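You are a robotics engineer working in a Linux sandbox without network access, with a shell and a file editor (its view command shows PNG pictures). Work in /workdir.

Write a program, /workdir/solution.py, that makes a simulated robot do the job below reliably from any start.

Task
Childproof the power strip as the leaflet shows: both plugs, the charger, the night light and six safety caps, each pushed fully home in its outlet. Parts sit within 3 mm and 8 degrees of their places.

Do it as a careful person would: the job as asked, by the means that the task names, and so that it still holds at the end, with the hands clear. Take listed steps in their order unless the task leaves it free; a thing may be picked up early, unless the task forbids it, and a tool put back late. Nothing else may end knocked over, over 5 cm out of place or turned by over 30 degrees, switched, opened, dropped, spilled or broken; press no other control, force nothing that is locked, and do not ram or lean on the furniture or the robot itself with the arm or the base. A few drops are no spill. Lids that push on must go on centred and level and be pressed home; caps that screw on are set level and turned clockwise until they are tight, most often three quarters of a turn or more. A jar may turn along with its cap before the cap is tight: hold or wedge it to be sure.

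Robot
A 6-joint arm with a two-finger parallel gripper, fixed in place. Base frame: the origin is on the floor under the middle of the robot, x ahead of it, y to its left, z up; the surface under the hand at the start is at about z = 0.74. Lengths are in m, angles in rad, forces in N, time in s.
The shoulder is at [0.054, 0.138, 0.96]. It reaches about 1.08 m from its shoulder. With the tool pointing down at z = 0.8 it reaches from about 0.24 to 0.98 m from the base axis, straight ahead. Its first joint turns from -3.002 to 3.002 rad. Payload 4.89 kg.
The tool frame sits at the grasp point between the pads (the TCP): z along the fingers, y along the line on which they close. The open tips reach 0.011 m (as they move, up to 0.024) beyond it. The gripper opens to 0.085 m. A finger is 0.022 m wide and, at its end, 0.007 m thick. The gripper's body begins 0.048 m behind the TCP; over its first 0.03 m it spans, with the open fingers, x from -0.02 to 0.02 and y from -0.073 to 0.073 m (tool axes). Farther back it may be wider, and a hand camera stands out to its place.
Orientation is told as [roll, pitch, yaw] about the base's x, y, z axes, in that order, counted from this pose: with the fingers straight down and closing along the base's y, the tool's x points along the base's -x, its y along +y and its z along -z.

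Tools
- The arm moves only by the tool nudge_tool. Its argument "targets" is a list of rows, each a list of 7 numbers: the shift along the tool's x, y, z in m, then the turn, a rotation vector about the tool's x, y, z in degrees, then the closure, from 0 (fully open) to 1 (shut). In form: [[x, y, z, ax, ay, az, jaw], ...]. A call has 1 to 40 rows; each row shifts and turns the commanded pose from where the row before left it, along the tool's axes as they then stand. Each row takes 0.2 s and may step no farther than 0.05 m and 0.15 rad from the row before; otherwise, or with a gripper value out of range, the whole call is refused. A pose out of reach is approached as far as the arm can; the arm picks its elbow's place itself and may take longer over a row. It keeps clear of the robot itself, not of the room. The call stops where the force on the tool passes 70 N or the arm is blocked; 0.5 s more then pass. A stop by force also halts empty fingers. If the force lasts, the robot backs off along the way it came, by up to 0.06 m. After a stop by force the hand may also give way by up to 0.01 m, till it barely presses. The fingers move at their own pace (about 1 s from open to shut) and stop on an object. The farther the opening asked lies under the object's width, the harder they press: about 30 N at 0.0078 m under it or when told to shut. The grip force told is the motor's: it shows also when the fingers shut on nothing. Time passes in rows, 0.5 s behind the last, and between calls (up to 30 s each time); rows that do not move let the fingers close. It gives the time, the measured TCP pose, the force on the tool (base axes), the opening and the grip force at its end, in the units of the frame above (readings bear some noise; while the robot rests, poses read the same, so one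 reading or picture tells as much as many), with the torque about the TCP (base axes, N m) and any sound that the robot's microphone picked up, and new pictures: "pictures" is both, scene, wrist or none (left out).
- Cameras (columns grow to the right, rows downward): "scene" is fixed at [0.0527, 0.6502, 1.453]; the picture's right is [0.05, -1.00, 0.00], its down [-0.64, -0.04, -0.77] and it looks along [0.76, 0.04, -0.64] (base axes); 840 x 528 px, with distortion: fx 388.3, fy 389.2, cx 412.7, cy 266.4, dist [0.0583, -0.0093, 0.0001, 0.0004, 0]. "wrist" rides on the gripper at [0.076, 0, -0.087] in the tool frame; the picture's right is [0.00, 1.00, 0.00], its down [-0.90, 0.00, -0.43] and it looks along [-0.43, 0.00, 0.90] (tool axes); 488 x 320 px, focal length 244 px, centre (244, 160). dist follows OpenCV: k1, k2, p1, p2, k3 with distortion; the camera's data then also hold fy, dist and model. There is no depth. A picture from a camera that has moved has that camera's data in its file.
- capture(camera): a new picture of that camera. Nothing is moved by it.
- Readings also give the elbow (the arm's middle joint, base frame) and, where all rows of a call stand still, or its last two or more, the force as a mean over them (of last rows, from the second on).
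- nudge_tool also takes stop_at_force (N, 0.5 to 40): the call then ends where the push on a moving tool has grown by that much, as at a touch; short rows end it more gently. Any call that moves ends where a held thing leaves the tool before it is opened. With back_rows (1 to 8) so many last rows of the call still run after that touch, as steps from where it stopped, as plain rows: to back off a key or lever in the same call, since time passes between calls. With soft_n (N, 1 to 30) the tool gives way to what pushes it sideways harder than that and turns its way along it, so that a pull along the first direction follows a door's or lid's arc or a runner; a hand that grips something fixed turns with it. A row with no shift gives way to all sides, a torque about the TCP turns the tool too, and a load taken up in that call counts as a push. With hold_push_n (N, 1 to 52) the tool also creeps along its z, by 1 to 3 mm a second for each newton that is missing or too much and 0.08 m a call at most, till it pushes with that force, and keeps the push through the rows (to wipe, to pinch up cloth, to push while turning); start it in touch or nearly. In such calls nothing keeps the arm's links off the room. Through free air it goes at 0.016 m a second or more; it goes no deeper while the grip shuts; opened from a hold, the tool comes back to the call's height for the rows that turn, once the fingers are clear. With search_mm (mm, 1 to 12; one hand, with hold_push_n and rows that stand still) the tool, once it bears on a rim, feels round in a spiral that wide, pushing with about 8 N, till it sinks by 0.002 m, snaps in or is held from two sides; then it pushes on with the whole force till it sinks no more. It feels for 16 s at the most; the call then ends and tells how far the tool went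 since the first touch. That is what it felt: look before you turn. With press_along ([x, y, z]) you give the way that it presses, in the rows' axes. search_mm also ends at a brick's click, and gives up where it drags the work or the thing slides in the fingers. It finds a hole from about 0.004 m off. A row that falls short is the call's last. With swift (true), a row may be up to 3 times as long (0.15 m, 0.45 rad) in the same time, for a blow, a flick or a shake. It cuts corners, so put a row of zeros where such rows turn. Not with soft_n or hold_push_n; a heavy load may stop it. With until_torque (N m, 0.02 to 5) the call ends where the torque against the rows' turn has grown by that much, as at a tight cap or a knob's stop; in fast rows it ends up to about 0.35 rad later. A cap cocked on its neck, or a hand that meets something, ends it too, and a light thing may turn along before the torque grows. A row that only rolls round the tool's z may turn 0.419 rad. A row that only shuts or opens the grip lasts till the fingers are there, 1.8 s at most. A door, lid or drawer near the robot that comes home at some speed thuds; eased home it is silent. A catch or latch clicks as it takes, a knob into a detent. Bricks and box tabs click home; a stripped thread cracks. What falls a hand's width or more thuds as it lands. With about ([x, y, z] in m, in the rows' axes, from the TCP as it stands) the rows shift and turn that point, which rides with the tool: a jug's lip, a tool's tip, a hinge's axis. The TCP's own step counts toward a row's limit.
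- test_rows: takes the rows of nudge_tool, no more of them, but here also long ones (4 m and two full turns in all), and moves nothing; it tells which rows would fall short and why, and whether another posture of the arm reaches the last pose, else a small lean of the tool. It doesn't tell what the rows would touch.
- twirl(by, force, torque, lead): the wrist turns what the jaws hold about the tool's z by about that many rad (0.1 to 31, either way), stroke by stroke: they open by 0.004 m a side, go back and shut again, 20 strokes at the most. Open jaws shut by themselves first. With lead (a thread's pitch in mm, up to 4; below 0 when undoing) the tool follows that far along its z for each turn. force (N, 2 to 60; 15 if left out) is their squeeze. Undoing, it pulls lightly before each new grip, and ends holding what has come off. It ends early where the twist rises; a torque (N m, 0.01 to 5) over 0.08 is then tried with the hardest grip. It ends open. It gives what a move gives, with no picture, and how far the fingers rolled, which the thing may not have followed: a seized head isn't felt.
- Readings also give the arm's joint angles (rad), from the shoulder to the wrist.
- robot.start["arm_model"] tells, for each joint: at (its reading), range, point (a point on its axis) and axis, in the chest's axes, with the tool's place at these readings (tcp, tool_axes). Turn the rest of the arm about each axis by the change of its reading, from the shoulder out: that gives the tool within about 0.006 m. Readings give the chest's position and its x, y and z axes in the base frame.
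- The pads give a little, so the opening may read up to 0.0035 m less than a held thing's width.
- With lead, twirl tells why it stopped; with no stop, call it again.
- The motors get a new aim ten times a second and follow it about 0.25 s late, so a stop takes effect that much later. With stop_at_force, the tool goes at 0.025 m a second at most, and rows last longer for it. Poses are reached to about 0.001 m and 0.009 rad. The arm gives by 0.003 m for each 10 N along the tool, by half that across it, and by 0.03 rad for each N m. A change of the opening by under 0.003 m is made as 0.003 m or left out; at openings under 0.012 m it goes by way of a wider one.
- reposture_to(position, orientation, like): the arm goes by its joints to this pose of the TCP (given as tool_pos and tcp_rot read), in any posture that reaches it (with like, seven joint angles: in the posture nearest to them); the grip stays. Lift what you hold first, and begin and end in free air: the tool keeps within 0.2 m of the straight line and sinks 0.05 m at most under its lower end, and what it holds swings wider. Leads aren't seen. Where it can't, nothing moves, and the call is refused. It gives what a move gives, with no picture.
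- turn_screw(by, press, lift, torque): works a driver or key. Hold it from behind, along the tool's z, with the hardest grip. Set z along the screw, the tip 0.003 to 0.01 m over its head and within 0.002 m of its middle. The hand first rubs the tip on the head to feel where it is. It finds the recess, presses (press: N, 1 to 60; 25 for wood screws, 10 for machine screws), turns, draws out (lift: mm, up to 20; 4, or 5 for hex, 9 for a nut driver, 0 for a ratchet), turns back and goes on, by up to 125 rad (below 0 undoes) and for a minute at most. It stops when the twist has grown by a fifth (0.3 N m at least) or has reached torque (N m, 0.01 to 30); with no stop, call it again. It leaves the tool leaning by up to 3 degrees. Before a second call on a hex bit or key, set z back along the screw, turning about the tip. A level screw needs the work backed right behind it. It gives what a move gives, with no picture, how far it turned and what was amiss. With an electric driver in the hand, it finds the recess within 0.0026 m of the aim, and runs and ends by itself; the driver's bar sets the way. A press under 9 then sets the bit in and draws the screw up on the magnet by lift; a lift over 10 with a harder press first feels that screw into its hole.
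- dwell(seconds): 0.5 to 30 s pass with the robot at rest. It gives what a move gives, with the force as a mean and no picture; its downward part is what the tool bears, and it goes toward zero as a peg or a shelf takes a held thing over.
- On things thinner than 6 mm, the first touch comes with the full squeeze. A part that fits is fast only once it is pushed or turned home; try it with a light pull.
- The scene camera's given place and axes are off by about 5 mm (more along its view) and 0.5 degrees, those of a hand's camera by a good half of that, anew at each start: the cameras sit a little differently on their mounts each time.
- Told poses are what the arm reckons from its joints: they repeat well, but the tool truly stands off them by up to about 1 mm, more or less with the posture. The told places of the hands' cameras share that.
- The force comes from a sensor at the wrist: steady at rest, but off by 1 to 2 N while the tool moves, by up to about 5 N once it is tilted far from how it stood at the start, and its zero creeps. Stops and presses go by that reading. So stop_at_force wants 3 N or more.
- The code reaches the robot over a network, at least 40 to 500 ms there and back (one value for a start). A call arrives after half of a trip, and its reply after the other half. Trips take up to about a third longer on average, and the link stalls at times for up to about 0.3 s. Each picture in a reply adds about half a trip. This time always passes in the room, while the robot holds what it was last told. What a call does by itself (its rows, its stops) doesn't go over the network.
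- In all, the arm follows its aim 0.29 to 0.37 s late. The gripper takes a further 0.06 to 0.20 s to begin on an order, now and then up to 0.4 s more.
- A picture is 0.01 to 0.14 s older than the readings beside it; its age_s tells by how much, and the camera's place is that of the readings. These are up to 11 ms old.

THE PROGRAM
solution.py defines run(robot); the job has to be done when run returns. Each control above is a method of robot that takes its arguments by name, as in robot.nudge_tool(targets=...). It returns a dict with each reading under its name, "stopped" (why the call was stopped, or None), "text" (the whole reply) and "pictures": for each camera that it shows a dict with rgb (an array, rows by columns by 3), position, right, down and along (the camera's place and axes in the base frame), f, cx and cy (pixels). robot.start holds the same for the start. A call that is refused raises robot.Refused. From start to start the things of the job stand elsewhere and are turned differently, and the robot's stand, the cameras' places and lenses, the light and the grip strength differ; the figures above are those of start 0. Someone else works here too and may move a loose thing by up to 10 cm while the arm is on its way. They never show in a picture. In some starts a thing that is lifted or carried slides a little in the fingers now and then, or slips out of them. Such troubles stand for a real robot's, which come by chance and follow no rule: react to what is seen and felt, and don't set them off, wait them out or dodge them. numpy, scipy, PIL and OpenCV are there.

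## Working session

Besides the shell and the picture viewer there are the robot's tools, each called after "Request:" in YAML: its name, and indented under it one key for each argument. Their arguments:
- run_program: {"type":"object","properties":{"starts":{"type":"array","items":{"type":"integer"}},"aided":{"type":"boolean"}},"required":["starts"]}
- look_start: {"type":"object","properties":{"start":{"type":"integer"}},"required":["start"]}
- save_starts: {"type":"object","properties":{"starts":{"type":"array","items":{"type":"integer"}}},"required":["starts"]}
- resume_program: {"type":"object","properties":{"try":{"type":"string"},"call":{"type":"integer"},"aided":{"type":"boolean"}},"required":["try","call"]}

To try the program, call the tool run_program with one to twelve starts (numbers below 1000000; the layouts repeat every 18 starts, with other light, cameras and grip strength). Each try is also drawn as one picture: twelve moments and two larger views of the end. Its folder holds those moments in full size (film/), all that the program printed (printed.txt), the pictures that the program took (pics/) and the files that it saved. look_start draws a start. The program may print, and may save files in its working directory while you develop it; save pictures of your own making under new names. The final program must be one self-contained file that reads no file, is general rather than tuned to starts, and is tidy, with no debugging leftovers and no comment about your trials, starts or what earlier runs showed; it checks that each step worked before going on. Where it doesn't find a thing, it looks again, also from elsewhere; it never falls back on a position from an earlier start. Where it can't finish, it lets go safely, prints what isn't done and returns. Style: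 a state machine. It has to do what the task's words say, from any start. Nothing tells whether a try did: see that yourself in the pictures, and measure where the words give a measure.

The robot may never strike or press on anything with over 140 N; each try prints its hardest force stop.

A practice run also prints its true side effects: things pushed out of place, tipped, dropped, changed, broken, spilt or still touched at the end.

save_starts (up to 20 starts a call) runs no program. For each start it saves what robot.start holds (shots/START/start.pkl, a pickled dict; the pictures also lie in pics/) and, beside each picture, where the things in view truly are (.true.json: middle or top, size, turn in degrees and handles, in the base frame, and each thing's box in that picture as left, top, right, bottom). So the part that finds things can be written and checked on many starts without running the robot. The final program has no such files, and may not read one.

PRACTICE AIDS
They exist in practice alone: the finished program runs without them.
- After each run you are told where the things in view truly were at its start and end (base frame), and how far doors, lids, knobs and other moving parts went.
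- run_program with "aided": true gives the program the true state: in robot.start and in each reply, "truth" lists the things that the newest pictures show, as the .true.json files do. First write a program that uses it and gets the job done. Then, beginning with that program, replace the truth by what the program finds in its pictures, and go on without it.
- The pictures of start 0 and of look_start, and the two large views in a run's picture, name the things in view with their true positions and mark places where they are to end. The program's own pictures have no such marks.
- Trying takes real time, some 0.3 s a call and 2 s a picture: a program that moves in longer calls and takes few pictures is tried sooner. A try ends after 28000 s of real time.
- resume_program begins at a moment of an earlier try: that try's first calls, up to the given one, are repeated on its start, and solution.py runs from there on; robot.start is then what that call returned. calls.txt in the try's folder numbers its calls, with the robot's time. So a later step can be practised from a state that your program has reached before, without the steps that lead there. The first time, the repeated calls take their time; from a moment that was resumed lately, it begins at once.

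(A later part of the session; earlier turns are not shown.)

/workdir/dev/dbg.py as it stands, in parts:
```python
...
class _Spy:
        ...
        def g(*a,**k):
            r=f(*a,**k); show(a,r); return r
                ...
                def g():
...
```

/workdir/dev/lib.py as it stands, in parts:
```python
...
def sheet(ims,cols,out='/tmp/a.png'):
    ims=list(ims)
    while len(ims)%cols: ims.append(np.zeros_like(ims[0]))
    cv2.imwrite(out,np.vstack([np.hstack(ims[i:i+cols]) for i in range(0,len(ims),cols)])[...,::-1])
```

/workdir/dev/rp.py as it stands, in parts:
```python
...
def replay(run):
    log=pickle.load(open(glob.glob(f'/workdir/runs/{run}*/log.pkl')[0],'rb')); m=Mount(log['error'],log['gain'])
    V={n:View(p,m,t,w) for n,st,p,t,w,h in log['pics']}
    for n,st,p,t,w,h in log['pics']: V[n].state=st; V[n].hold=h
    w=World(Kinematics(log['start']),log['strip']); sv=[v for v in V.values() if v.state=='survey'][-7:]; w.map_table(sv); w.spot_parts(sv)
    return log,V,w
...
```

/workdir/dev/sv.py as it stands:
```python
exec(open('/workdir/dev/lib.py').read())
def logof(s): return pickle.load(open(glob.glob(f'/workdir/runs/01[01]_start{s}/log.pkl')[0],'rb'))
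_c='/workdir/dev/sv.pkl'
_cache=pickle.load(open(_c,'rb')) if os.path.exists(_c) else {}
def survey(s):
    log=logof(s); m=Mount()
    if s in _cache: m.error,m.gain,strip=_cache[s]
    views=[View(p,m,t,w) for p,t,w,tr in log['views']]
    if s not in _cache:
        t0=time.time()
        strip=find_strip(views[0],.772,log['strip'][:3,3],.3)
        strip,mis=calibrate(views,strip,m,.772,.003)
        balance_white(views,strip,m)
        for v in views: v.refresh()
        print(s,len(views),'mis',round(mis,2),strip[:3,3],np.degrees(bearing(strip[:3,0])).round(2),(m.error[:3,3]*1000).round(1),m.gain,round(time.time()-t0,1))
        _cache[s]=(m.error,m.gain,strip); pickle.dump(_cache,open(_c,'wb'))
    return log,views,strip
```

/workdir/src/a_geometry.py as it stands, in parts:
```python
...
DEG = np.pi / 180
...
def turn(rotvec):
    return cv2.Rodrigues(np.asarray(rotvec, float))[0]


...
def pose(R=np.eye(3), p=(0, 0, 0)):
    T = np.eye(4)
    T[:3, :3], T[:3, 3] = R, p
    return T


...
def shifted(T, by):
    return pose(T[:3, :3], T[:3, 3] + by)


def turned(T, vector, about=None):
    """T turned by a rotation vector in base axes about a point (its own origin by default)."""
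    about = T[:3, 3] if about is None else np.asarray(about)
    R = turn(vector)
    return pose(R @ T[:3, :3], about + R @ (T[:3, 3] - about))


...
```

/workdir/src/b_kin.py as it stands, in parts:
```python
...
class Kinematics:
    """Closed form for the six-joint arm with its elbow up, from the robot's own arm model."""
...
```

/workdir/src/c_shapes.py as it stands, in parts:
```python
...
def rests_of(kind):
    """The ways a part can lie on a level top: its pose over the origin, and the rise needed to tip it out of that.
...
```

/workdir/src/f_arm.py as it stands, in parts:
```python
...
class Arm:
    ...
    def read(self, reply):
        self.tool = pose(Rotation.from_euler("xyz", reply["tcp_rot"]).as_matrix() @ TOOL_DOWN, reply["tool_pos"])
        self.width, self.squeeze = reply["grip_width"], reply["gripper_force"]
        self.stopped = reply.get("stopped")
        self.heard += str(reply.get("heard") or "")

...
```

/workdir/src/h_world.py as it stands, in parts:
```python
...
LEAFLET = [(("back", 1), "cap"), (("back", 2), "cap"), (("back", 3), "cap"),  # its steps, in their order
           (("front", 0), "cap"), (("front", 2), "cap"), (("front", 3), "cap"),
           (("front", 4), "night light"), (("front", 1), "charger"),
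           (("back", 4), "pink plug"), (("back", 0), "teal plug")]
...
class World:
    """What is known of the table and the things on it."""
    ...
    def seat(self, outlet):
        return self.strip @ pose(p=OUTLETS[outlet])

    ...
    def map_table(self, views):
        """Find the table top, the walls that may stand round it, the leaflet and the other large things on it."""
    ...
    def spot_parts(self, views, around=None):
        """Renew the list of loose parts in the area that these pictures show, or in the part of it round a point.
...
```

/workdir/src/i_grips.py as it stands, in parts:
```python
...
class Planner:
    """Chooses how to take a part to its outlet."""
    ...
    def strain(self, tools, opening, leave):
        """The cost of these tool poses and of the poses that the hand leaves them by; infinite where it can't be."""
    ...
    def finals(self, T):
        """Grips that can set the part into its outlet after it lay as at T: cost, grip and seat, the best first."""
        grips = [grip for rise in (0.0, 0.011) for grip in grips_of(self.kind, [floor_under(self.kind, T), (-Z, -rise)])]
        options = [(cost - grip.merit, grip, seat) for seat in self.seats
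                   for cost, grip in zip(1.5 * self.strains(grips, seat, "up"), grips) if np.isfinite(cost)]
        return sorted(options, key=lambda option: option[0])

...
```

```bash
cd /workdir && cat src/k_job.py; cat dev/dbg.py dev/plantest.py dev/rp.py dev/lib.py
```

```text
# ----------------------------------------------------------------------------------------------- the job

TABLE_HEIGHT = 0.74
OVERVIEW = [(0, -0.04), (-0.3, -0.17), (-0.33, 0.12), (0, 0.1), (0.33, 0.1), (0.3, -0.17), (0, -0.2)]
OUTSKIRTS = [(-0.5, -0.3), (-0.5, 0.15), (-0.15, 0.15), (0.15, 0.15), (0.5, 0.1), (0.5, -0.3), (0, -0.35)]
MOST_SETBACKS = 3
State = enum.Enum("State", "FIND_STRIP SURVEY CALIBRATE CHOOSE SEARCH LOCATE PLAN PICK PUT_DOWN CARRY INSERT PRESS "
                           "RECOVER INSPECT PARK DONE")


class Job:
    """Each state is a method of the same name, which gives the next state or raises Trouble."""

    def __init__(self, robot):
        self.arm, self.kinematics = Arm(robot), Kinematics(robot.start)
        self.first_scene = View(robot.start["pictures"]["scene"], Mount())
        self.world = self.outlet = self.part = self.plan_in_hand = self.hold = self.picked_at = None
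        self.setbacks = {outlet: 0 for outlet in [None, *OUTLETS]}
        self.views, self.calibrated = [], False
        self.searches = self.stagings = self.misses = self.inspections = 0

    def run(self):
        state = State.FIND_STRIP
        for _ in range(1500):
            try:
                state = getattr(self, state.name.lower())()
            except Trouble as trouble:
                print(f"{state.name.lower()}: {trouble}")
                self.setbacks[self.outlet] += 1
                state = State.DONE if state is State.PARK else State.PARK if self.setbacks[None] > MOST_SETBACKS else State.RECOVER
            if state is State.DONE:
                break
        missing = [f"{kind} in the {row} row, outlet {column + 1}" for (row, column), kind in LEAFLET
                   if self.world is None or (row, column) not in self.world.home]
        print("Not done: " + "; ".join(missing) if missing else "All ten outlets are filled as the leaflet shows.")

    # ------------------------------------------------------------------------------- moving and looking

    @property
    def kind(self):
        return dict(LEAFLET)[self.outlet]

    def go(self, goals):
        """Go to the first of these tool poses to which there is a way."""
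        arm, held = self.arm, self.hold is not None
        space = self.world.space(without=self.part if held else None)
        load = apply(self.hold, corners_of(self.kind)) if held else None
        for goal in goals[:12]:
            way = space.way(arm.aim, goal, arm.width if held else arm.opening, load)
            if way:
                return arm.travel(way)
        raise Trouble("there is no clear way")

    def set_fingers(self, opening):
        """Set the empty fingers to this opening, where they have the room for it."""
        arm, space = self.arm, self.world.space()
        if abs(opening - arm.opening) < 0.001:
            return
        if min(space.clearance(arm.aim, width)[1][0] for width in (opening, arm.opening)) < 0.012 or arm.aim[2, 3] < self.world.floor + 0.05:
            self.go([space.over(arm.aim, self.world.floor + height) for height in (0.125, 0.16, 0.1, 0.2)])
        arm.set_opening(opening)

    def look(self, target, distance, cost):
        self.set_fingers(Arm.OPEN)
        self.go(self.world.space().viewpoints(target, distance, self.arm.aim, cost))
        return self.arm.picture()

    def look_down(self, spots):
        """Pictures from high over these spots, given along and across the strip; those out of reach are left out."""
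        strip, views = self.world.strip, []

        def cost(sight, axes):
            return 5 * (1 + sight[:, 2]) + 0.8 * np.linalg.norm(unit(axes[:, :, 1] * [1, 1, 0]) + strip[:3, 0], axis=1)

        for u, v in spots:
            try:
                views.append(self.look(apply(strip, [u, v, -STRIP_HEIGHT]), 0.42, cost))
            except Trouble:
                if self.arm.stopped:
                    raise
        return views

    def look_closely(self, target, earlier=()):
        """A picture from near by, from a side that the earlier ones weren't taken from."""
        def cost(sight, axes):
            alike = [np.clip(55 * DEG - np.arccos(np.clip(sight @ unit(target - view.eye), -1, 1)), 0, 2) for view in earlier]
            return 3 * np.abs(sight[:, 2] + 0.85) + 2.5 * np.sum(alike, 0)

        view = self.look(target, 0.185, cost)
        self.world.read_colours(view)
        return view

    def fingertip_poses(self, point, opening, yaws):
        """Tool poses that bring the finger tips to this point from above, the best first."""
        space, poses = self.world.space(), []
        for yaw, pitch in itertools.product(yaws, range(-40, 41, 5)):
            T = pose(tool_axes(yaw, pitch * DEG))
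            poses.append(shifted(T, point - lowest_tip(T, opening)))
        poses = np.array(poses)
        room, gap = np.min([space.clearance(pose(p=Z * rise) @ poses, opening) for rise in (0.003, 0.02)], 0)
        travel = np.abs(self.kinematics.solve(poses)[0] - self.kinematics.solve(self.arm.aim)[0]).max(1)
        cost = 3 * np.arccos(np.clip(-poses[:, 2, 2], -1, 1)) + 0.1 * travel + 4 * np.clip(0.1 - room, 0, 1)
        return [poses[i] for i in np.argsort(cost) if room[i] > 0.01 and gap[i] > 0.0005]

    def touch(self, point, opening, yaws=np.arange(24) * 15 * DEG):
        """Set the finger tips down on what should lie at this point; gives how much higher it lies."""
        self.set_fingers(opening)
        self.go([shifted(T, Z * 0.012) for T in self.fingertip_poses(point, opening, yaws)])
        self.arm.settle()
        if not self.arm.feel_down(0.018, 4):
            raise Trouble("the finger tips met nothing")
        return self.height_under_tips() - point[2]

    def height_under_tips(self):
        self.arm.push_down(5, 5)
        return lowest_tip(self.arm.tool, self.arm.width)[2]

    def let_go(self):
        """Open a little and draw the fingers back."""
        arm = self.arm
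        arm.set_opening(min(max(arm.width + SPARE, self.plan_in_hand.grip.opening), Arm.OPEN))
        self.hold = None
        arm.travel(between(arm.aim, backed(arm.aim), 0.01))

    def seated(self, outlet, kind, view):
        """Whether the picture shows this kind of part upright in the outlet."""
        seat = self.world.seat(outlet)
        if find_outlet(view, self.world.strip, OUTLETS[outlet], 0.003)[1] > 0.75:
            return False
        tops = apply(seat, [[x, y, top_of(kind) - 0.002] for x in (-0.008, 0.008) for y in (-0.003, 0.003)])
        return sample(view.colour(SHAPES[kind][0].colour), view.project(tops)[None], 0.0).mean() > 0.4

    # ------------------------------------------------------------------------------------ getting ready

    def find_strip(self):
        top = TABLE_HEIGHT + STRIP_HEIGHT
        strip = find_strip(self.first_scene if self.setbacks[None] == 0 else self.arm.scene(), top)
        high = Space(self.kinematics, TABLE_HEIGHT, [(Piece((0, 0, 0), (4000, 4000, 600)), pose(p=Z * TABLE_HEIGHT))])
        for angle in np.array([0, 35, 70, -35, -70]) * DEG:
            if strip is None:
                way = high.way(self.arm.aim, pose(tool_axes(angle + np.pi, 0), 0.62 * heading(angle) + Z * (top + 0.36)), Arm.OPEN)
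                if way:
                    self.arm.travel(way)
                    strip = find_strip(self.arm.picture(), top)
        if strip is None:
            raise Trouble("the power strip isn't to be seen")
        self.world = World(self.kinematics, strip)
        return State.SURVEY

    def survey(self):
        world, mount = self.world, self.arm.mount
        self.views = self.look_down(OVERVIEW)
        found = (find_strip(view, world.strip[2, 3], world.strip[:3, 3], 0.3) for view in self.views)
        strip, misfit = next((strip for strip in found if strip is not None), None), np.inf
        if strip is not None:
            strip, misfit = calibrate(self.views, strip, mount, world.strip[2, 3], 0.01)
        if misfit > 1.5:
            self.world = None
            raise Trouble("the hand camera doesn't show the outlets where they should be")
        world.strip = strip
        balance_white(self.views, strip, mount)
        for view in self.views:
            view.refresh()
        world.map_table(self.views)
        world.spot_parts(self.views)
        return State.CALIBRATE

    def calibrate(self):
        """Feel how high the strip's top lies, and fit the camera's mount to near pictures from all round."""
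        world, views = self.world, list(self.views)
        for angle in np.arange(4) * np.pi / 2 + bearing(world.strip[:3, 0]):
            def cost(sight, axes, angle=angle):
                return np.linalg.norm(axes[:, :, 1] - heading(angle), axis=1) + 3 * np.abs(sight[:, 2] + 0.9)

            views.append(self.look(world.strip[:3, 3], 0.2, cost))
        point = apply(world.strip, [-0.028, 0, 0])
        top = point[2] + self.touch(point, 0.0)
        self.arm.shift(Z * 0.02)
        world.strip, misfit = calibrate(views, world.strip, self.arm.mount, top, 0.0001)
        if misfit > 1.5 or abs(top - point[2]) > 0.006:
            raise Trouble("touch and pictures don't agree on the strip")
        self.calibrated = True
        return State.CHOOSE

    # ------------------------------------------------------------------------------- one part after another

    def choose(self):
        world = self.world
        outlet = next((o for o, _ in LEAFLET if o not in world.home and self.setbacks[o] <= MOST_SETBACKS), None)
        if outlet != self.outlet:
            self.outlet, self.searches, self.stagings = outlet, 0, 0
        if outlet is None:
            return State.INSPECT
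        parts = [part for part in world.loose if part.kind == self.kind]
        if not parts or min(part.setbacks for part in parts) > 2 + self.searches:
            return State.SEARCH
        seat = world.seat(outlet)[:3, 3]
        self.part = min(parts, key=lambda p: 0.3 * p.setbacks + 2 * max(0.8 - p.share, 0) + np.linalg.norm(p.place - seat))
        return State.LOCATE

    def search(self):
        self.searches += 1
        self.world.spot_parts(self.look_down(OVERVIEW if self.searches % 2 else OUTSKIRTS))
        if self.searches > 2 and not any(part.kind == self.kind for part in self.world.loose):
            self.setbacks[self.outlet] += 2
            raise Trouble(f"no {self.kind} is to be seen")
        return State.CHOOSE

    def locate(self):
        world, part, views = self.world, self.part, []
        part.pose = None
        views.append(self.look_closely(part.place))
        for least in (0.6, 0.5, 0.4):
            views.append(self.look_closely(part.place, views))
            world.spot_parts(views, part.place)
            if part not in world.loose:
                return State.CHOOSE
            levels = {float(world.support(part.place, reach)) for reach in (-0.015, 0.015)}
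            T, share = recognise(views, part.kind, part.place, levels)
            if share > least:
                part.pose, part.place = T, apply(T, SHAPES[part.kind][0].centre)
                return State.PLAN
        raise Trouble(f"can't make out how the {part.kind} lies")

    def plan(self):
        planner = Planner(self.world, self.part, self.outlet, self.arm.aim)
        self.plan_in_hand = planner.choose(self.part.setbacks // 2)
        if self.plan_in_hand is None or self.stagings > 8:
            raise Trouble(f"no grip is found on the {self.kind}")
        return State.PICK

    def pick(self):
        arm, part, grip = self.arm, self.part, self.plan_in_hand.grip
        self.set_fingers(grip.opening)
        self.go([backed(part.pose @ grip.tool)])
        view = arm.picture()
        self.world.read_colours(view)
        T, share = refine([view], SHAPES[part.kind], part.pose, part.pose, level_prior(0.004, 0.1))
        distance, angle = apart(T, part.pose)
        if share < 0.3 or distance > 0.003 or angle > 7 * DEG:
            raise Trouble(f"the {part.kind} isn't where it was")
        arm.follow(between(arm.aim, part.pose @ grip.tool, 0.005), stop_at_force=8)
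        if arm.stopped:
            raise Trouble(f"the fingers met something on the way to the {part.kind}")
        arm.settle()
        arm.set_opening(max(grip.width - 0.011, 0.0))
        if not grip.width - 0.0045 < arm.width < (grip.width + 0.003 if grip.square else grip.opening - 0.003):
            raise Trouble(f"the fingers shut to {arm.width / MM:.0f} mm, which isn't the {part.kind}'s width")
        self.picked_at, self.misses = arm.aim, 0
        self.hold = squared(inverse(arm.tool) @ part.pose, grip, part.kind) if grip.square else inverse(grip.tool)
        return State.CARRY if self.plan_in_hand.final else State.PUT_DOWN

    def set_down(self, tool):
        arm = self.arm
        self.go([shifted(tool, Z * 0.012)])
        if arm.feel_down(0.0135, 4):
            arm.push_down(1.5, 3)
        self.part.pose, self.part.place = None, apply(arm.tool @ self.hold, SHAPES[self.kind][0].centre)
        self.let_go()

    def put_down(self):
        self.stagings += 1
        self.set_down(self.plan_in_hand.goal @ inverse(self.hold))
        return State.LOCATE

    def carry(self):
        arm, seat = self.arm, self.plan_in_hand.goal
        self.go([shifted(seat, Z * HOVER) @ inverse(self.hold)])
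        if arm.width < self.plan_in_hand.grip.width - 0.006:
            raise Trouble(f"the {self.kind} has left the fingers")
        arm.picture()
        return State.INSERT

    def insert(self):
        arm, seat = self.arm, self.plan_in_hand.goal
        arm.travel(between(arm.aim, shifted(seat, Z * (BLADE + 2.5) * MM) @ inverse(self.hold), 0.006))
        arm.settle()
        arm.heard = ""
        arm.push_down(9, 3, search_mm=4)
        if (arm.tool @ self.hold)[2, 3] - seat[2, 3] > 0.008:
            self.misses += 1
            if self.misses > 0:
                raise Trouble(f"the {self.kind}'s blades don't find the slots")
            arm.shift(Z * 0.012)
            return State.CARRY
        arm.push_down(22, 6)
        arm.push_down(2, 5)
        self.part.pose, self.part.place = seat, apply(seat, SHAPES[self.kind][0].centre)
        self.let_go()
        return State.PRESS

    def press(self):
        """Press the part home with the finger tips; on a plug they stand either side of the cord."""
        arm, world, seat = self.arm, self.world, self.world.seat(self.outlet)
        point = apply(seat, Z * top_of(self.kind))
        if self.kind.endswith("plug"):
            proud = self.touch(point, 0.013, bearing(seat[:3, 1]) + np.array([0, np.pi]))
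        else:
            proud = self.touch(point, 0.0)
        for force in (38, 50):
            if proud < 0.009:
                arm.push_down(force, 6)
                proud = self.height_under_tips() - point[2]
            if proud < 0.0012 or "snap" in arm.heard:
                break
        arm.shift(Z * 0.02)
        if not (abs(proud) < 0.0012 or "snap" in arm.heard and abs(proud) < 0.005):
            raise Trouble(f"the {self.kind} stands {proud / MM:.1f} mm proud")
        world.loose = [part for part in world.loose if part is not self.part]
        world.home[self.outlet], self.part = self.kind, None
        return State.CHOOSE

    def recover(self):
        """Put back what the hand still holds, get clear and go on with a fresh look."""
        arm = self.arm
        if self.world is None:
            return State.FIND_STRIP
        if self.part is not None:
            self.part.setbacks += 1
        if self.hold is not None and arm.width > self.plan_in_hand.grip.width - 0.006:
            tool, self.picked_at = self.picked_at, None
            if tool is not None:
                self.set_down(tool)
            else:
                arm.feel_down(0.15, 4)
                self.let_go()
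        self.hold = None
        if not self.calibrated:
            return State.SURVEY
        return State.CHOOSE

    def inspect(self):
        """Look at every outlet; what isn't in its place is done again."""
        world = self.world
        self.inspections += 1
        for outlet, kind in list(world.home.items()):
            pass
        return State.PARK

    def park(self):
        arm = self.arm
        if self.world is not None:
            self.set_fingers(Arm.OPEN)
            front = apply(self.world.strip, [0, -0.25, 0.22])
            self.go([pose(tool_axes(yaw), front) for yaw in bearing(-arm.aim[:3, 0]) + np.arange(8) * np.pi / 4])
        return State.DONE


def run(robot):
    Job(robot).run()


# ---- dev only
import pickle as _pk, time as _t
_NAME={'safety cap':'cap','phone charger':'charger','night light':'night light','baby monitor plug':'teal plug','sound machine plug':'pink plug'}
class _Spy:
    def __init__(s,r): s.r=r; s.start=r.start; s.Refused=r.Refused; s.last=r.start; s.truth=None; s.n=0
    def nudge_tool(s,**k):
        s.last=s.r.nudge_tool(**k); s.n+=1
        if 'hold_push_n' in k or s.last.get('stopped') or s.last.get('heard'):
            j=s.job; x=s.last; T=pose(Rotation.from_euler("xyz", x["tcp_rot"]).as_matrix() @ TOOL_DOWN, x["tool_pos"]); e=''
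            if j.outlet and j.world:
                O=inverse(j.world.seat(j.outlet))
                e=('tips '+str((apply(O@T@j.hold,[0,0,-.016])*1000).round(1))) if j.hold is not None else 'fing '+str(((apply(O,lowest_tip(T,x['grip_width']))-Z*top_of(j.kind))*1000).round(1))
            print(f"     #{s.n} F{k.get('hold_push_n')} {e} f{x['contact_force']} w{x['grip_width']*1000:.1f} {x.get('heard') or ''} {(x.get('stopped') or '')[:90]}")
        return s.last
    def capture(s,**k):
        c=s.r.capture(**k); s.n+=1; s.truth=c.get('truth')
        if k['camera']=='wrist': s.pics.append((s.n,s.state,c['pictures']['wrist'],s.job.arm.tool,s.job.arm.width,s.job.hold))
        return c
def _mid(kind,T):
    c=corners_of(kind)
    if kind.endswith('plug'): return apply(T,[0,0,.012])
    return apply(T,(c.max(0)+c.min(0))/2)
def run(robot):
    np.set_printoptions(suppress=True,linewidth=200)
    spy=_Spy(robot); spy.pics=[]; job=Job(spy); spy.job=job
    G=globals(); _L=[]; import builtins; _p0=builtins.print
    def _pr(*a):
        t=' '.join(map(str,a)); _L.append(t.replace('the force on the tool changed by as much as was asked','force').replace('the commanded pos',''))
        if t[0] not in ' [': _p0(f'#{spy.n}',t[:160])
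    G['print']=_pr
    def wrapf(name,show):
        f=G[name]
        def g(*a,**k):
            r=f(*a,**k); show(a,r); return r
        G[name]=g
    def s_rec(a,r):
        e=''
        ts=[t for t in spy.truth or [] if _NAME.get(t['name'])==a[1]]
        if ts:
            m=_mid(a[1],r[0]); t=min(ts,key=lambda t:np.linalg.norm(m-t['centre']))
            e=f"err {((m-t['centre'])*1000).round(1)} yaw {(np.degrees(bearing(r[0][:3,0]))-t['yaw']+90)%180-90:.1f} truetilt {t['tilt']}"
        print(f"   #{spy.n} recognise {a[1]} n{len(a[0])} share {r[1]:.2f} at {r[0][:3,3].round(3)} tilt {np.degrees(np.arccos(min(r[0][2,2],1))):.1f} {e}")
    wrapf('recognise',s_rec)
    f0=G['refine']
    def ref(v,p,T,*a,**k):
        r=f0(v,p,T,*a,**k)
        if spy.state in('pick','carry'): print(f"     #{spy.n} refine {spy.state} share {r[1]:.2f} tips moved {np.linalg.norm(apply(r[0],[0,0,-.016])-apply(T,[0,0,-.016]))*1000:.1f} turn {np.degrees(apart(r[0],T)[1]):.1f}")
        return r
    G['refine']=ref
    wrapf('calibrate',lambda a,r: print('   calib',r[0][:3,3].round(4),round(np.degrees(bearing(r[0][:3,0])),2),round(r[1],2),(a[2].error[:3,3]*1000).round(1),round(a[3],4)))
    for st in State:
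        n=st.name.lower()
        if hasattr(job,n):
            def mk(n,f):
                def g():
                    spy.state=n; t0=_t.process_time(); n0=spy.n
                    try: return f()
                    finally:
                        x=''
                        if n=='plan' and job.plan_in_hand:
                            p=job.plan_in_hand; tl=lambda T:np.degrees(np.arccos(np.clip(-(T@p.grip.tool)[2,2],-1,1)))
                            x=f"final {p.final} sq {p.grip.square} w{p.grip.width*1000:.0f} m{p.grip.merit:.2f} tilt {tl(job.part.pose):.0f}>{tl(p.goal):.0f} to {p.goal[:3,3].round(3)}"
                        if n=='pick': x=f"w{job.arm.width*1000:.1f} F{job.arm.squeeze}"
                        if n=='choose': x=f"{job.outlet} {job.part and (job.part.kind,job.part.place.round(3),round(float(job.part.share),2))} loose {len(job.world.loose)}"
                        print(f"[{spy.last['time_s']:.0f}s #{n0}-{spy.n} cpu{_t.process_time()-t0:.1f}] {n} {x}")
                return g
            setattr(job,n,mk(n,getattr(job,n)))
    if 'HOOK' in G: HOOK(job,spy)
    try: job.run()
    finally:
        w=job.world
        _pk.dump(dict(start=robot.start,pics=spy.pics,error=job.arm.mount.error,gain=job.arm.mount.gain,strip=w and w.strip),open('log.pkl','wb'))
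        G['print']=_p0
        open('detail.txt','w').write('\n'.join(_L)+'\n')
        print('SETBACKS',sum(job.setbacks.values()),'stagings',sum('] put_down' in l for l in _L),'snaps',sum(' snap ' in l for l in _L))
exec(open('/workdir/dev/sv.py').read())
NAME={'safety cap':'cap','phone charger':'charger','night light':'night light','baby monitor plug':'teal plug','sound machine plug':'pink plug'}
def true_pose(t):
    k=NAME[t['name']]
    if k=='cap':
        if t['tilt']>5: return None
        return pose(turn(Z*t['yaw']*DEG),[*t['centre'][:2],.756])
    R=turn(Z*t['yaw']*DEG)@turn(X*np.pi/2); c=corners_of(k); mid=(c.max(0)+c.min(0))/2
    if k.endswith('plug'): mid=np.array([0,0,.012])
    return pose(R,np.array(t['centre'])-R@mid)
def desc(w,T,g):
    t=T@g.tool; return f"tilt{np.degrees(np.arccos(-t[2,2])):.0f}"
if __name__=='__main__':
  for s in map(int,sys.argv[1:]):
    log,views,strip=survey(s); strip=strip.copy(); strip[2,3]=.772
    w=World(Kinematics(log['start']),strip); w.map_table(views); w.spot_parts(views)
    tr={}
    for p,t,wd,trr in log['views']:
        for x in trr or []:
            if x['name'] in NAME: tr[tuple(x['centre'])]=x
    out=[]
    for outlet,kind in LEAFLET:
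        part=min([p for p in w.loose if p.kind==kind],key=lambda p:np.linalg.norm(p.place-w.seat(outlet)[:3,3])-p.share)
        t=min([x for x in tr.values() if NAME[x['name']]==kind],key=lambda x:np.linalg.norm(part.place-x['centre']))
        part.pose=true_pose(t); t0=time.time(); txt=kind[:2]
        if part.pose is None: txt+=' odd'
        else:
          for k in range(3):
            pl=Planner(w,part,outlet,views[0].tool).choose()
            if pl is None: txt+=' NONE'; break
            txt+=f" [{'' if pl.grip.square else 'SKEW '}w{pl.grip.width*1000:.0f} m{pl.grip.merit:.1f} {desc(w,part.pose,pl.grip)[4:]}>{desc(w,pl.goal,pl.grip)[4:]}"+('' if pl.final else f" mv{np.linalg.norm(pl.goal[:3,3]-part.pose[:3,3]):.2f}")+']'
            if pl.final: break
            part.pose=pl.goal; part.place=pl.goal[:3,3]
        (kind!='cap' or 'mv' in txt or 'NONE' in txt) and out.append(txt+(f' {time.time()-t0:.0f}s' if time.time()-t0>2 else ''))
        w.loose.remove(part); w.home[outlet]=kind
    print(s,' '.join(out),flush=True)
exec(open('/workdir/dev/lib.py').read())
def replay(run):
    log=pickle.load(open(glob.glob(f'/workdir/runs/{run}*/log.pkl')[0],'rb')); m=Mount(log['error'],log['gain'])
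    V={n:View(p,m,t,w) for n,st,p,t,w,h in log['pics']}
    for n,st,p,t,w,h in log['pics']: V[n].state=st; V[n].hold=h
    w=World(Kinematics(log['start']),log['strip']); sv=[v for v in V.values() if v.state=='survey'][-7:]; w.map_table(sv); w.spot_parts(sv)
    return log,V,w
def tint(v,c):
    im=v.raw.copy()//2; im[...,1]+=(v.colour(c)*127).astype(np.uint8); im[...,2]+=(v.unknown*100).astype(np.uint8); return im
import glob, pickle, sys, time, json, os
for _f in sorted(glob.glob('/workdir/src/[a-y]_*.py')): exec(compile(open(_f).read(),_f,'exec'))
np.set_printoptions(precision=4,suppress=True,linewidth=200)
def tool_of(r): return pose(Rotation.from_euler('xyz',r['tcp_rot']).as_matrix()@TOOL_DOWN,r['tool_pos'])
def S(s): return pickle.load(open(f'/workdir/shots/{s}/start.pkl','rb'))
def draw(view,pieces,T,half=50,sc=4):
    c=np.round(view.project(apply(T,pieces[0].centre))).astype(int)
    im=cv2.copyMakeBorder(view.raw,400,400,400,400,0); c=np.clip(c,-300,700)
    im=im[c[1]+400-half:c[1]+400+half,c[0]+400-half:c[0]+400+half]
    im=cv2.resize(im,None,fx=sc,fy=sc,interpolation=cv2.INTER_CUBIC)
    allp=[Piece(p.centre/MM,p.half*2/MM,p.radius/MM,p.colour) for p in pieces]
    P,n,o=outline(view,allp,T)
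    for q in view.project(apply(T,P)):
        q=(q-c+half+.5)*sc-.5; cv2.circle(im,tuple(np.round(q).astype(int).tolist()),1,(255,0,0),-1)
    return im
def sheet(ims,cols,out='/tmp/a.png'):
    ims=list(ims)
    while len(ims)%cols: ims.append(np.zeros_like(ims[0]))
    cv2.imwrite(out,np.vstack([np.hstack(ims[i:i+cols]) for i in range(0,len(ims),cols)])[...,::-1])
```

```bash
cd /workdir && ls runs | tail -5 && ls runs/013_start3 && cut -c1-170 runs/013_start3/detail.txt | grep -n "" | sed -n 95,200p
```

```text
011_start17
011_start3
012_start1
013_start1
013_start3
calls.txt
detail.txt
film
film.png
log.pkl
pics
printed.txt
solution.py
95:     #189 F9 tips [ -0.2  -0.1 -13.2] f[9.3, 3.7, 5.7] w12.2  
96:     #190 F22 tips [  0.   -0.1 -14.4] f[8.1, 2.4, 21.7] w12.2 snap 
97:     #191 F2 tips [  0.2  -0.2 -14.4] f[10.6, 4.0, 2.3] w12.2  
98:[392s #185-193 cpu0.0] insert 
99:     #197 FNone fing [0.4 0.5 0.2] f[-0.2, 0.4, 1.0] w0.0  stopped in row 7: force; 
100:     #198 F5 fing [0.4 0.5 0.1] f[-1.7, -0.2, 5.7] w0.0  
101:     #199 F38 fing [ 0.2  0.7 -0.1] f[-10.3, -2.9, 37.9] w0.0  
102:     #200 F5 fing [0.6 0.7 0.2] f[-1.1, 2.1, 3.7] w0.0  
103:[406s #193-201 cpu0.2] press 
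104:[406s #201-201 cpu0.0] choose ('front', 4) ('night light', array([0.844, 0.127, 0.763]), 0.84) loose 4
105:   #206 recognise night light n2 share 0.85 at [0.873 0.133 0.759] tilt 90.4 err [0.2 0.5 0.4] yaw 0.1 truetilt 90
106:[415s #201-206 cpu0.7] locate 
107:[415s #206-206 cpu0.2] plan final True sq True w38 m1.04 tilt 45>45 to [0.866 0.31  0.772]
108:     #209 refine pick share 0.57 tips moved 5.9 turn 0.6
109:[424s #206-209 cpu0.1] pick w51.8 F0.1
110:pick: the night light isn't where it was
111:[424s #209-209 cpu0.0] recover 
112:[424s #209-209 cpu0.0] choose ('front', 4) ('night light', array([0.843, 0.128, 0.758]), 0.85) loose 4
113:   #215 recognise night light n2 share 0.91 at [0.873 0.132 0.759] tilt 90.3 err [ 0.3 -0.1  0.8] yaw 0.4 truetilt 90
114:[434s #209-215 cpu0.7] locate 
115:[434s #215-215 cpu0.2] plan final True sq True w38 m1.04 tilt 45>45 to [0.866 0.31  0.772]
116:     #218 refine pick share 0.56 tips moved 5.9 turn 0.8
117:[442s #215-218 cpu0.1] pick w51.8 F0.0
118:pick: the night light isn't where it was
119:[442s #218-218 cpu0.0] recover 
120:[442s #218-218 cpu0.0] choose ('front', 4) ('night light', array([0.843, 0.128, 0.759]), 0.81) loose 4
121:   #224 recognise night light n2 share 0.90 at [0.873 0.132 0.759] tilt 90.3 err [ 0.2 -0.1  0.6] yaw 0.5 truetilt 90
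122:[452s #218-224 cpu0.7] locate 
123:[452s #224-224 cpu0.2] plan final True sq True w38 m1.04 tilt 45>45 to [0.866 0.31  0.772]
124:     #227 refine pick share 0.65 tips moved 5.9 turn 0.4
125:[460s #224-227 cpu0.1] pick w51.8 F0.1
126:pick: the night light isn't where it was
127:[460s #227-227 cpu0.0] recover 
128:[460s #227-227 cpu0.0] choose ('front', 4) ('night light', array([0.843, 0.128, 0.758]), 0.8) loose 4
129:[484s #227-243 cpu0.8] search 
130:[484s #243-243 cpu0.0] choose ('front', 4) ('night light', array([0.843, 0.128, 0.758]), 0.8) loose 4
131:   #247 recognise night light n2 share 0.86 at [0.873 0.132 0.759] tilt 90.4 err [ 0.1 -0.   0.5] yaw 0.5 truetilt 90
132:[490s #243-247 cpu0.7] locate 
133:[490s #247-247 cpu0.2] plan final True sq True w38 m1.04 tilt 45>45 to [0.866 0.31  0.772]
134:     #250 refine pick share 0.66 tips moved 6.4 turn 0.5
135:[498s #247-250 cpu0.1] pick w51.8 F0.0
136:pick: the night light isn't where it was
137:[498s #250-250 cpu0.0] recover 
138:[498s #250-250 cpu0.0] choose ('front', 1) ('charger', array([0.923, 0.204, 0.756]), 0.95) loose 4
139:   #256 recognise charger n2 share 0.76 at [0.934 0.215 0.754] tilt 90.1 err [-0.1  0.7 -0.3] yaw -0.2 truetilt 90
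140:[511s #250-256 cpu0.6] locate 
141:[511s #256-256 cpu0.2] plan final True sq True w34 m0.96 tilt 45>45 to [0.748 0.429 0.772]
142:     #259 refine pick share 0.74 tips moved 1.0 turn 0.7
143:[524s #256-263 cpu0.1] pick w33.9 F42.7
144:[535s #263-266 cpu0.1] carry 
145:     #269 F9 tips [  0.2  -0.6 -11. ] f[2.0, -2.6, 1.0] w33.9  stopped in row 3: it sank and bears again, or is held from two sides; e i
146:     #270 F22 tips [  0.4  -0.2 -16.1] f[-0.9, -3.2, 20.0] w33.9 snap 
147:     #271 F2 tips [  0.3  -0.3 -16.1] f[2.0, -2.9, 2.3] w33.9  
148:[549s #266-273 cpu0.0] insert 
149:     #278 FNone fing [0.1 0.6 0.1] f[0.3, 0.3, 0.3] w0.0  stopped in row 7: force; 
150:     #279 F5 fing [0.1 0.6 0. ] f[-0.6, -0.2, 3.8] w0.0  
151:     #280 F38 fing [ 0.4  0.9 -0.3] f[-8.8, -4.9, 38.9] w0.0  
152:     #281 F5 fing [ 0.8  1.  -0.1] f[-0.3, -0.6, 4.1] w0.0  
153:[566s #273-282 cpu0.1] press 
154:[566s #282-282 cpu0.0] choose ('back', 4) ('pink plug', array([1.06 , 0.318, 0.751]), 0.9) loose 3
155:   #287 recognise pink plug n2 share 0.82 at [1.05  0.33  0.749] tilt 85.9 err [-0.6  0.9  0.7] yaw -1.0 truetilt 90
156:[576s #282-287 cpu0.7] locate 
157:[576s #287-287 cpu0.9] plan final False sq False w26 m-1.22 tilt 40>30 to [0.99  0.189 0.749]
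158:     #291 refine pick share 0.90 tips moved 1.1 turn 0.5
159:[597s #287-295 cpu0.1] pick w38.7 F44.2
160:     #297 FNone tips [164.6 -42.7 -18.6] f[-1.9, -2.4, 3.2] w38.7  stopped in row 5: force; 
161:     #298 F1.5 tips [164.5 -42.5 -17.7] f[-1.7, -2.5, 2.1] w38.7  
162:[607s #295-300 cpu0.0] put_down 
163:   #305 recognise pink plug n2 share 0.82 at [0.959 0.189 0.749] tilt 90.0 err [0.2 0.6 0.4] yaw 0.4 truetilt 90
164:[615s #300-305 cpu0.6] locate 
165:[615s #305-305 cpu0.7] plan final False sq True w26 m0.98 tilt 10>10 to [0.926 0.09  0.749]
166:     #308 refine pick share 0.91 tips moved 1.0 turn 0.5
167:[629s #305-310 cpu0.1] pick w25.9 F41.9
168:[637s #310-314 cpu0.0] put_down 
169:   #320 recognise pink plug n2 share 0.83 at [0.912 0.094 0.749] tilt 90.0 err [0.2 1.  0.4] yaw -1.0 truetilt 90
170:[646s #314-320 cpu0.6] locate 
171:[646s #320-320 cpu0.7] plan final False sq True w26 m1.01 tilt 0>0 to [0.926 0.09  0.749]
172:     #323 refine pick share 0.88 tips moved 0.9 turn 0.7
173:[663s #320-326 cpu0.1] pick w25.9 F43.1
174:     #328 FNone tips [ 186.3 -159.2  -22.3] f[0.8, 0.4, 0.4] w25.9  stopped in row 5: force; 
175:     #329 F1.5 tips [ 186.2 -159.1  -22.3] f[0.7, 0.8, 2.3] w25.9  
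176:[674s #326-331 cpu0.0] put_down 
177:   #336 recognise pink plug n2 share 0.82 at [0.916 0.092 0.749] tilt 90.1 err [ 0.2 -0.1  0.4] yaw -1.5 truetilt 90
178:[681s #331-336 cpu0.6] locate 
179:[681s #336-336 cpu0.7] plan final False sq True w26 m1.01 tilt 0>0 to [0.926 0.09  0.749]
180:     #339 refine pick share 0.92 tips moved 0.8 turn 1.6
181:[693s #336-343 cpu0.1] pick w25.9 F42.8
182:     #345 FNone tips [ 186.7 -159.6  -22.4] f[0.7, 0.4, 0.7] w25.9  stopped in row 5: force; 
183:     #346 F1.5 tips [ 186.7 -159.6  -22.5] f[0.8, 0.5, 2.4] w25.9  
184:[703s #343-348 cpu0.0] put_down 
185:   #353 recognise pink plug n2 share 0.82 at [0.914 0.093 0.75 ] tilt 90.0 err [-0.1 -0.   0.6] yaw -0.1 truetilt 90
186:[710s #348-353 cpu0.6] locate 
187:[710s #353-353 cpu0.7] plan final False sq True w26 m1.01 tilt 0>0 to [0.926 0.09  0.749]
188:     #356 refine pick share 0.95 tips moved 0.1 turn 0.2
189:[725s #353-359 cpu0.1] pick w25.9 F43.3
190:     #361 FNone tips [ 186.5 -159.2  -22. ] f[0.5, 0.6, 0.9] w25.9  stopped in row 5: force; 
191:     #362 F1.5 tips [ 186.5 -159.2  -22. ] f[0.1, 0.4, 2.8] w25.9  
192:[735s #359-364 cpu0.0] put_down 
193:   #369 recognise pink plug n2 share 0.79 at [0.916 0.094 0.75 ] tilt 90.0 err [-0.7  0.8  0.7] yaw -0.8 truetilt 90
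194:[742s #364-369 cpu0.6] locate 
195:[742s #369-369 cpu0.7] plan final False sq True w26 m1.01 tilt 0>0 to [0.926 0.09  0.749]
196:     #372 refine pick share 0.96 tips moved 0.4 turn 0.4
197:[754s #369-375 cpu0.1] pick w25.9 F42.2
198:     #377 FNone tips [ 186.2 -158.6  -22.2] f[0.1, 0.6, 0.8] w25.9  stopped in row 5: force; 
199:     #378 F1.5 tips [ 186.2 -158.6  -22.2] f[-0.1, 0.5, 2.5] w25.9  
200:[764s #375-380 cpu0.0] put_down 
```

View /workdir/start0/pics/000_scene.png

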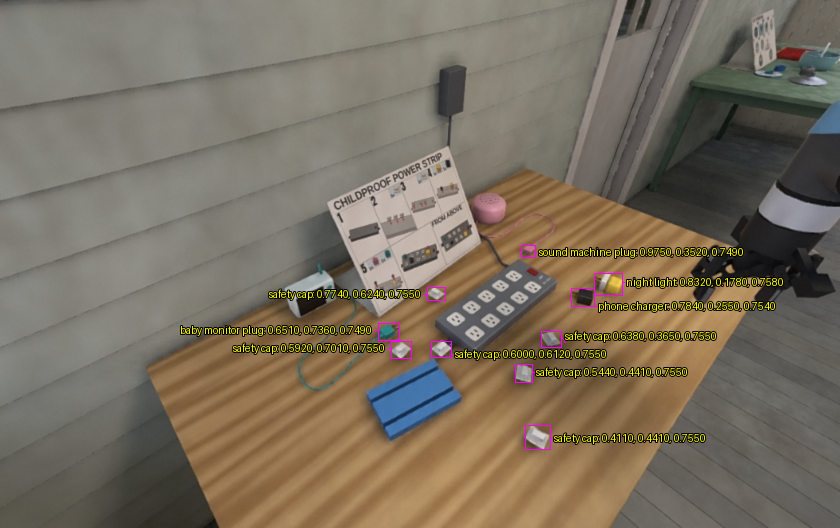

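```bash
cd /workdir && cat > /tmp/t.py <<'E'
exec(open('/workdir/dev/rp.py').read())
log,V,w=replay('013_start3')
ns=[n for n in V if 284<=n<=340]
print([(n,V[n].state) for n in ns])
sheet([V[n].raw for n in ns[:12]],3)
print(w.devices)
E
python3 /tmp/t.py; tail -30 runs/013_start3/printed.txt | cut -c1-200
```

```text
[(285, 'locate'), (287, 'locate'), (291, 'pick'), (303, 'locate'), (305, 'locate'), (308, 'pick'), (318, 'locate'), (320, 'locate'), (323, 'pick'), (334, 'locate'), (336, 'locate'), (339, 'pick')]
[array([0.6677, 0.889 , 0.7398]), array([1.2898, 0.3821, 0.7398])]
#209 pick: the night light isn't where it was
#218 pick: the night light isn't where it was
#227 pick: the night light isn't where it was
#250 pick: the night light isn't where it was
#433 plan: no grip is found on the pink plug
#437 plan: no grip is found on the pink plug
#441 plan: no grip is found on the pink plug
#459 plan: no grip is found on the pink plug
#488 Not done: night light in the front row, outlet 5; pink plug in the back row, outlet 5
SETBACKS 8 stagings 9 snaps 8
```

View /tmp/a.png

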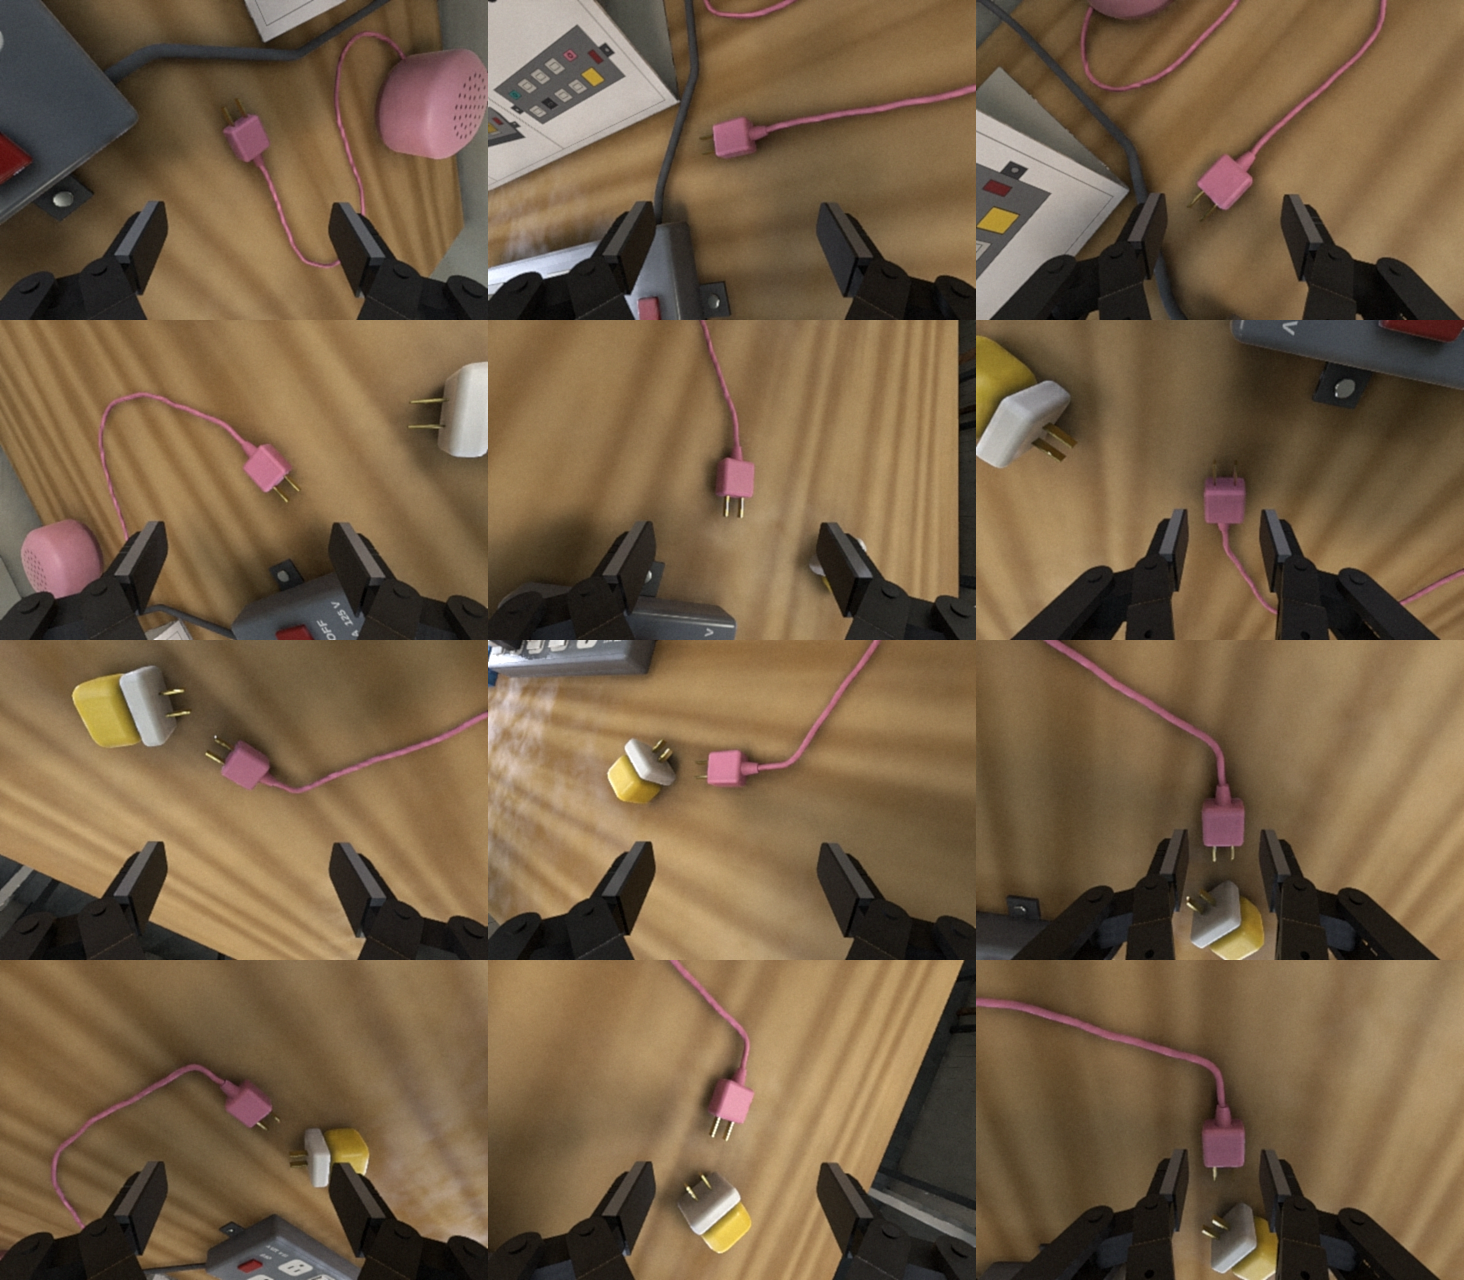

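```bash
cd /workdir && cat dev/sv.py && cat > /tmp/t.py <<'E'
src=open('/workdir/dev/plantest.py').read().split("if __name__")[0]; exec(src)
for s in (1,3,14):
    log,views,strip=survey(s); strip=strip.copy(); strip[2,3]=.772
    w=World(Kinematics(log['start']),strip); w.map_table(views); w.spot_parts(views)
    part=[p for p in w.loose if p.kind=='pink plug'][0]
    w.loose=[p for p in w.loose if 'plug' in p.kind]; w.home={o:k for o,k in LEAFLET[:8]}
    pl=Planner(w,part,('back',4),views[0].tool)
    rest=[r for r,_ in rests_of('pink plug') if abs(r[2,1])>.9][0]
    fin=pl.finals(rest)
    print(s,'strip',strip[:3,3],'plug',part.place,'dev',w.devices,'seat',w.seat(('back',4))[:3,3])
    print([(round(c,2),round(np.degrees(np.arccos(-(st@g.tool)[2,2]))),round(np.degrees(np.arccos(-(rest@g.tool)[2,2]))),round(g.merit,2)) for c,g,st in fin])
    rests=[rest,rest@pose(turn(Z*np.pi))]
    for y in np.arange(.36,-.1,-.06):
        row=''
        for x in np.arange(.76,1.07,.06):
            places=np.array([shifted(turned(rest,Z*yaw*DEG,(0,0,0)),[x,y,.74]) for yaw in range(0,360,15)])
            then=np.min([c+pl.strain(places@g.tool,g.opening,'back') for c,g,_ in fin],0)
            row+=''.join('#' if np.isfinite(t) else '.' for t in then)+' '
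        print(f'{y:5.2f}',row)
    print('blade dir at yaw0',-rest[:3,2])
E
python3 /tmp/t.py
```

```text
exec(open('/workdir/dev/lib.py').read())
def logof(s): return pickle.load(open(glob.glob(f'/workdir/runs/01[01]_start{s}/log.pkl')[0],'rb'))
_c='/workdir/dev/sv.pkl'
_cache=pickle.load(open(_c,'rb')) if os.path.exists(_c) else {}
def survey(s):
    log=logof(s); m=Mount()
    if s in _cache: m.error,m.gain,strip=_cache[s]
    views=[View(p,m,t,w) for p,t,w,tr in log['views']]
    if s not in _cache:
        t0=time.time()
        strip=find_strip(views[0],.772,log['strip'][:3,3],.3)
        strip,mis=calibrate(views,strip,m,.772,.003)
        balance_white(views,strip,m)
        for v in views: v.refresh()
        print(s,len(views),'mis',round(mis,2),strip[:3,3],np.degrees(bearing(strip[:3,0])).round(2),(m.error[:3,3]*1000).round(1),m.gain,round(time.time()-t0,1))
        _cache[s]=(m.error,m.gain,strip); pickle.dump(_cache,open(_c,'wb'))
    return log,views,strip
1 strip [0.6288 0.4463 0.772 ] plug [0.9496 0.2374 0.751 ] dev [array([0.5937, 0.8685, 0.74  ]), array([1.1327, 0.3889, 0.74  ])] seat [0.7286 0.3877 0.772 ]
[(np.float64(-0.22), 20, 70, np.float64(0.34)), (np.float64(-0.22), 20, 70, np.float64(0.34)), (np.float64(-0.16), 20, 70, np.float64(0.77)), (np.float64(-0.16), 20, 70, np.float64(0.77)), (np.float64(-0.16), 20, 70, np.float64(0.77)), (np.float64(-0.16), 20, 70, np.float64(0.77)), (np.float64(-0.16), 20, 70, np.float64(0.34)), (np.float64(-0.16), 20, 70, np.float64(0.34)), (np.float64(0.09), 25, 65, np.float64(0.27)), (np.float64(0.09), 25, 65, np.float64(0.27)), (np.float64(0.11), 25, 65, np.float64(0.7)), (np.float64(0.11), 25, 65, np.float64(0.7)), (np.float64(0.25), 25, 65, np.float64(0.27)), (np.float64(0.25), 25, 65, np.float64(0.27)), (np.float64(0.58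), 30, 60, np.float64(0.2)), (np.float64(0.58), 30, 60, np.float64(0.2))]
 0.36 ........................ .#...................... ##.....................# #......................# .......................# ........................ 
 0.30 .##..................... ##....................## ##............#.......## #.....................## ......................## ........................ 
 0.24 ###...................## ##....................## ##...........#........## #.....................## ......................## ......................#. 
 0.18 ###...................## ##..........#.........## ##...........#........## #.....................## ......................## ......................#. 
 0.12 ###........#####.....### ##..........##.#.....### #...........##.......### #............#.......### ......................## ......................#. 
 0.06 ###.......#####......### ##.........####......### #...........###......### .............#.......### ..............#......##. .....................##. 
 0.00 ##........#####......### #..........####......### ............###......### .............##......##. .............##......##. .....................#.. 
-0.06 #.........#####.....#### ...........####.....#### ............###......##. ............###......##. .............##......#.. ........................ 
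blade dir at yaw0 [-0.  1. -0.]
3 strip [0.8075 0.409  0.772 ] plug [1.0596 0.3172 0.751 ] dev [array([0.6674, 0.8883, 0.74  ]), array([1.2884, 0.3808, 0.74  ])] seat [0.9073 0.3503 0.772 ]
[(np.float64(-0.16), 20, 70, np.float64(0.77)), (np.float64(-0.16), 20, 70, np.float64(0.77)), (np.float64(-0.16), 20, 70, np.float64(0.34)), (np.float64(-0.16), 20, 70, np.float64(0.34)), (np.float64(0.25), 25, 65, np.float64(0.27)), (np.float64(0.25), 25, 65, np.float64(0.27)), (np.float64(0.58), 30, 60, np.float64(0.2)), (np.float64(0.58), 30, 60, np.float64(0.2))]
 0.36 ........................ ........................ ........................ ........................ ........................ ........................ 
 0.30 ###...................## ......................#. ........................ ........................ .......................# ........................ 
 0.24 ###...........##......## ##....................## ##....................## #.....................## ......................## ......................#. 
 0.18 ###..........###......## ##............##......## ##....................## #.....................## ......................## ......................#. 
 0.12 ###........#####.....### ##...........###.....### #.............#......### #....................### ......................## ......................#. 
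 0.06 ###.......#####......### ##.........####......### #...........###......### #............##......### .....................### .....................##. 
 0.00 ###.......#####......### ##.........####......### #...........###......### .............##......### .............##......### .....................##. 
-0.06 ##........#####.....#### #..........####.....#### #...........###......### ............###......### .............##......##. .....................#.. 
blade dir at yaw0 [-0.  1. -0.]
14 strip [0.7365 0.3385 0.772 ] plug [1.0478 0.2492 0.751 ] dev [array([0.6697, 0.8353, 0.74  ]), array([1.2795, 0.2619, 0.74  ])] seat [0.8362 0.2798 0.772 ]
[(np.float64(-0.16), 20, 70, np.float64(0.77)), (np.float64(-0.16), 20, 70, np.float64(0.77)), (np.float64(-0.16), 20, 70, np.float64(0.34)), (np.float64(-0.16), 20, 70, np.float64(0.34)), (np.float64(0.25), 25, 65, np.float64(0.27)), (np.float64(0.25), 25, 65, np.float64(0.27)), (np.float64(0.58), 30, 60, np.float64(0.2)), (np.float64(0.58), 30, 60, np.float64(0.2))]
 0.36 ........................ ........................ ........................ ........................ ........................ ........................ 
 0.30 ........................ ........................ ........................ ........................ ......................## ........................ 
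 0.24 ........................ ........................ ........................ #......................# ......................## ......................#. 
 0.18 ###...................## ##.....................# ##....................## #.....................## ......................## ......................#. 
 0.12 ###............#.....### ##...................### #....................### #....................### ......................## ......................#. 
 0.06 ###..........##......### ##...................### #....................### #....................### .....................### .....................##. 
 0.00 ###.......#####......### ##.........####......### #...........#.#......### .....................### .....................### .....................##. 
-0.06 ##........#####.....#### #..........####.....#### #...........###......### ............###......### .....................##. .....................#.. 
blade dir at yaw0 [-0.  1. -0.]
```

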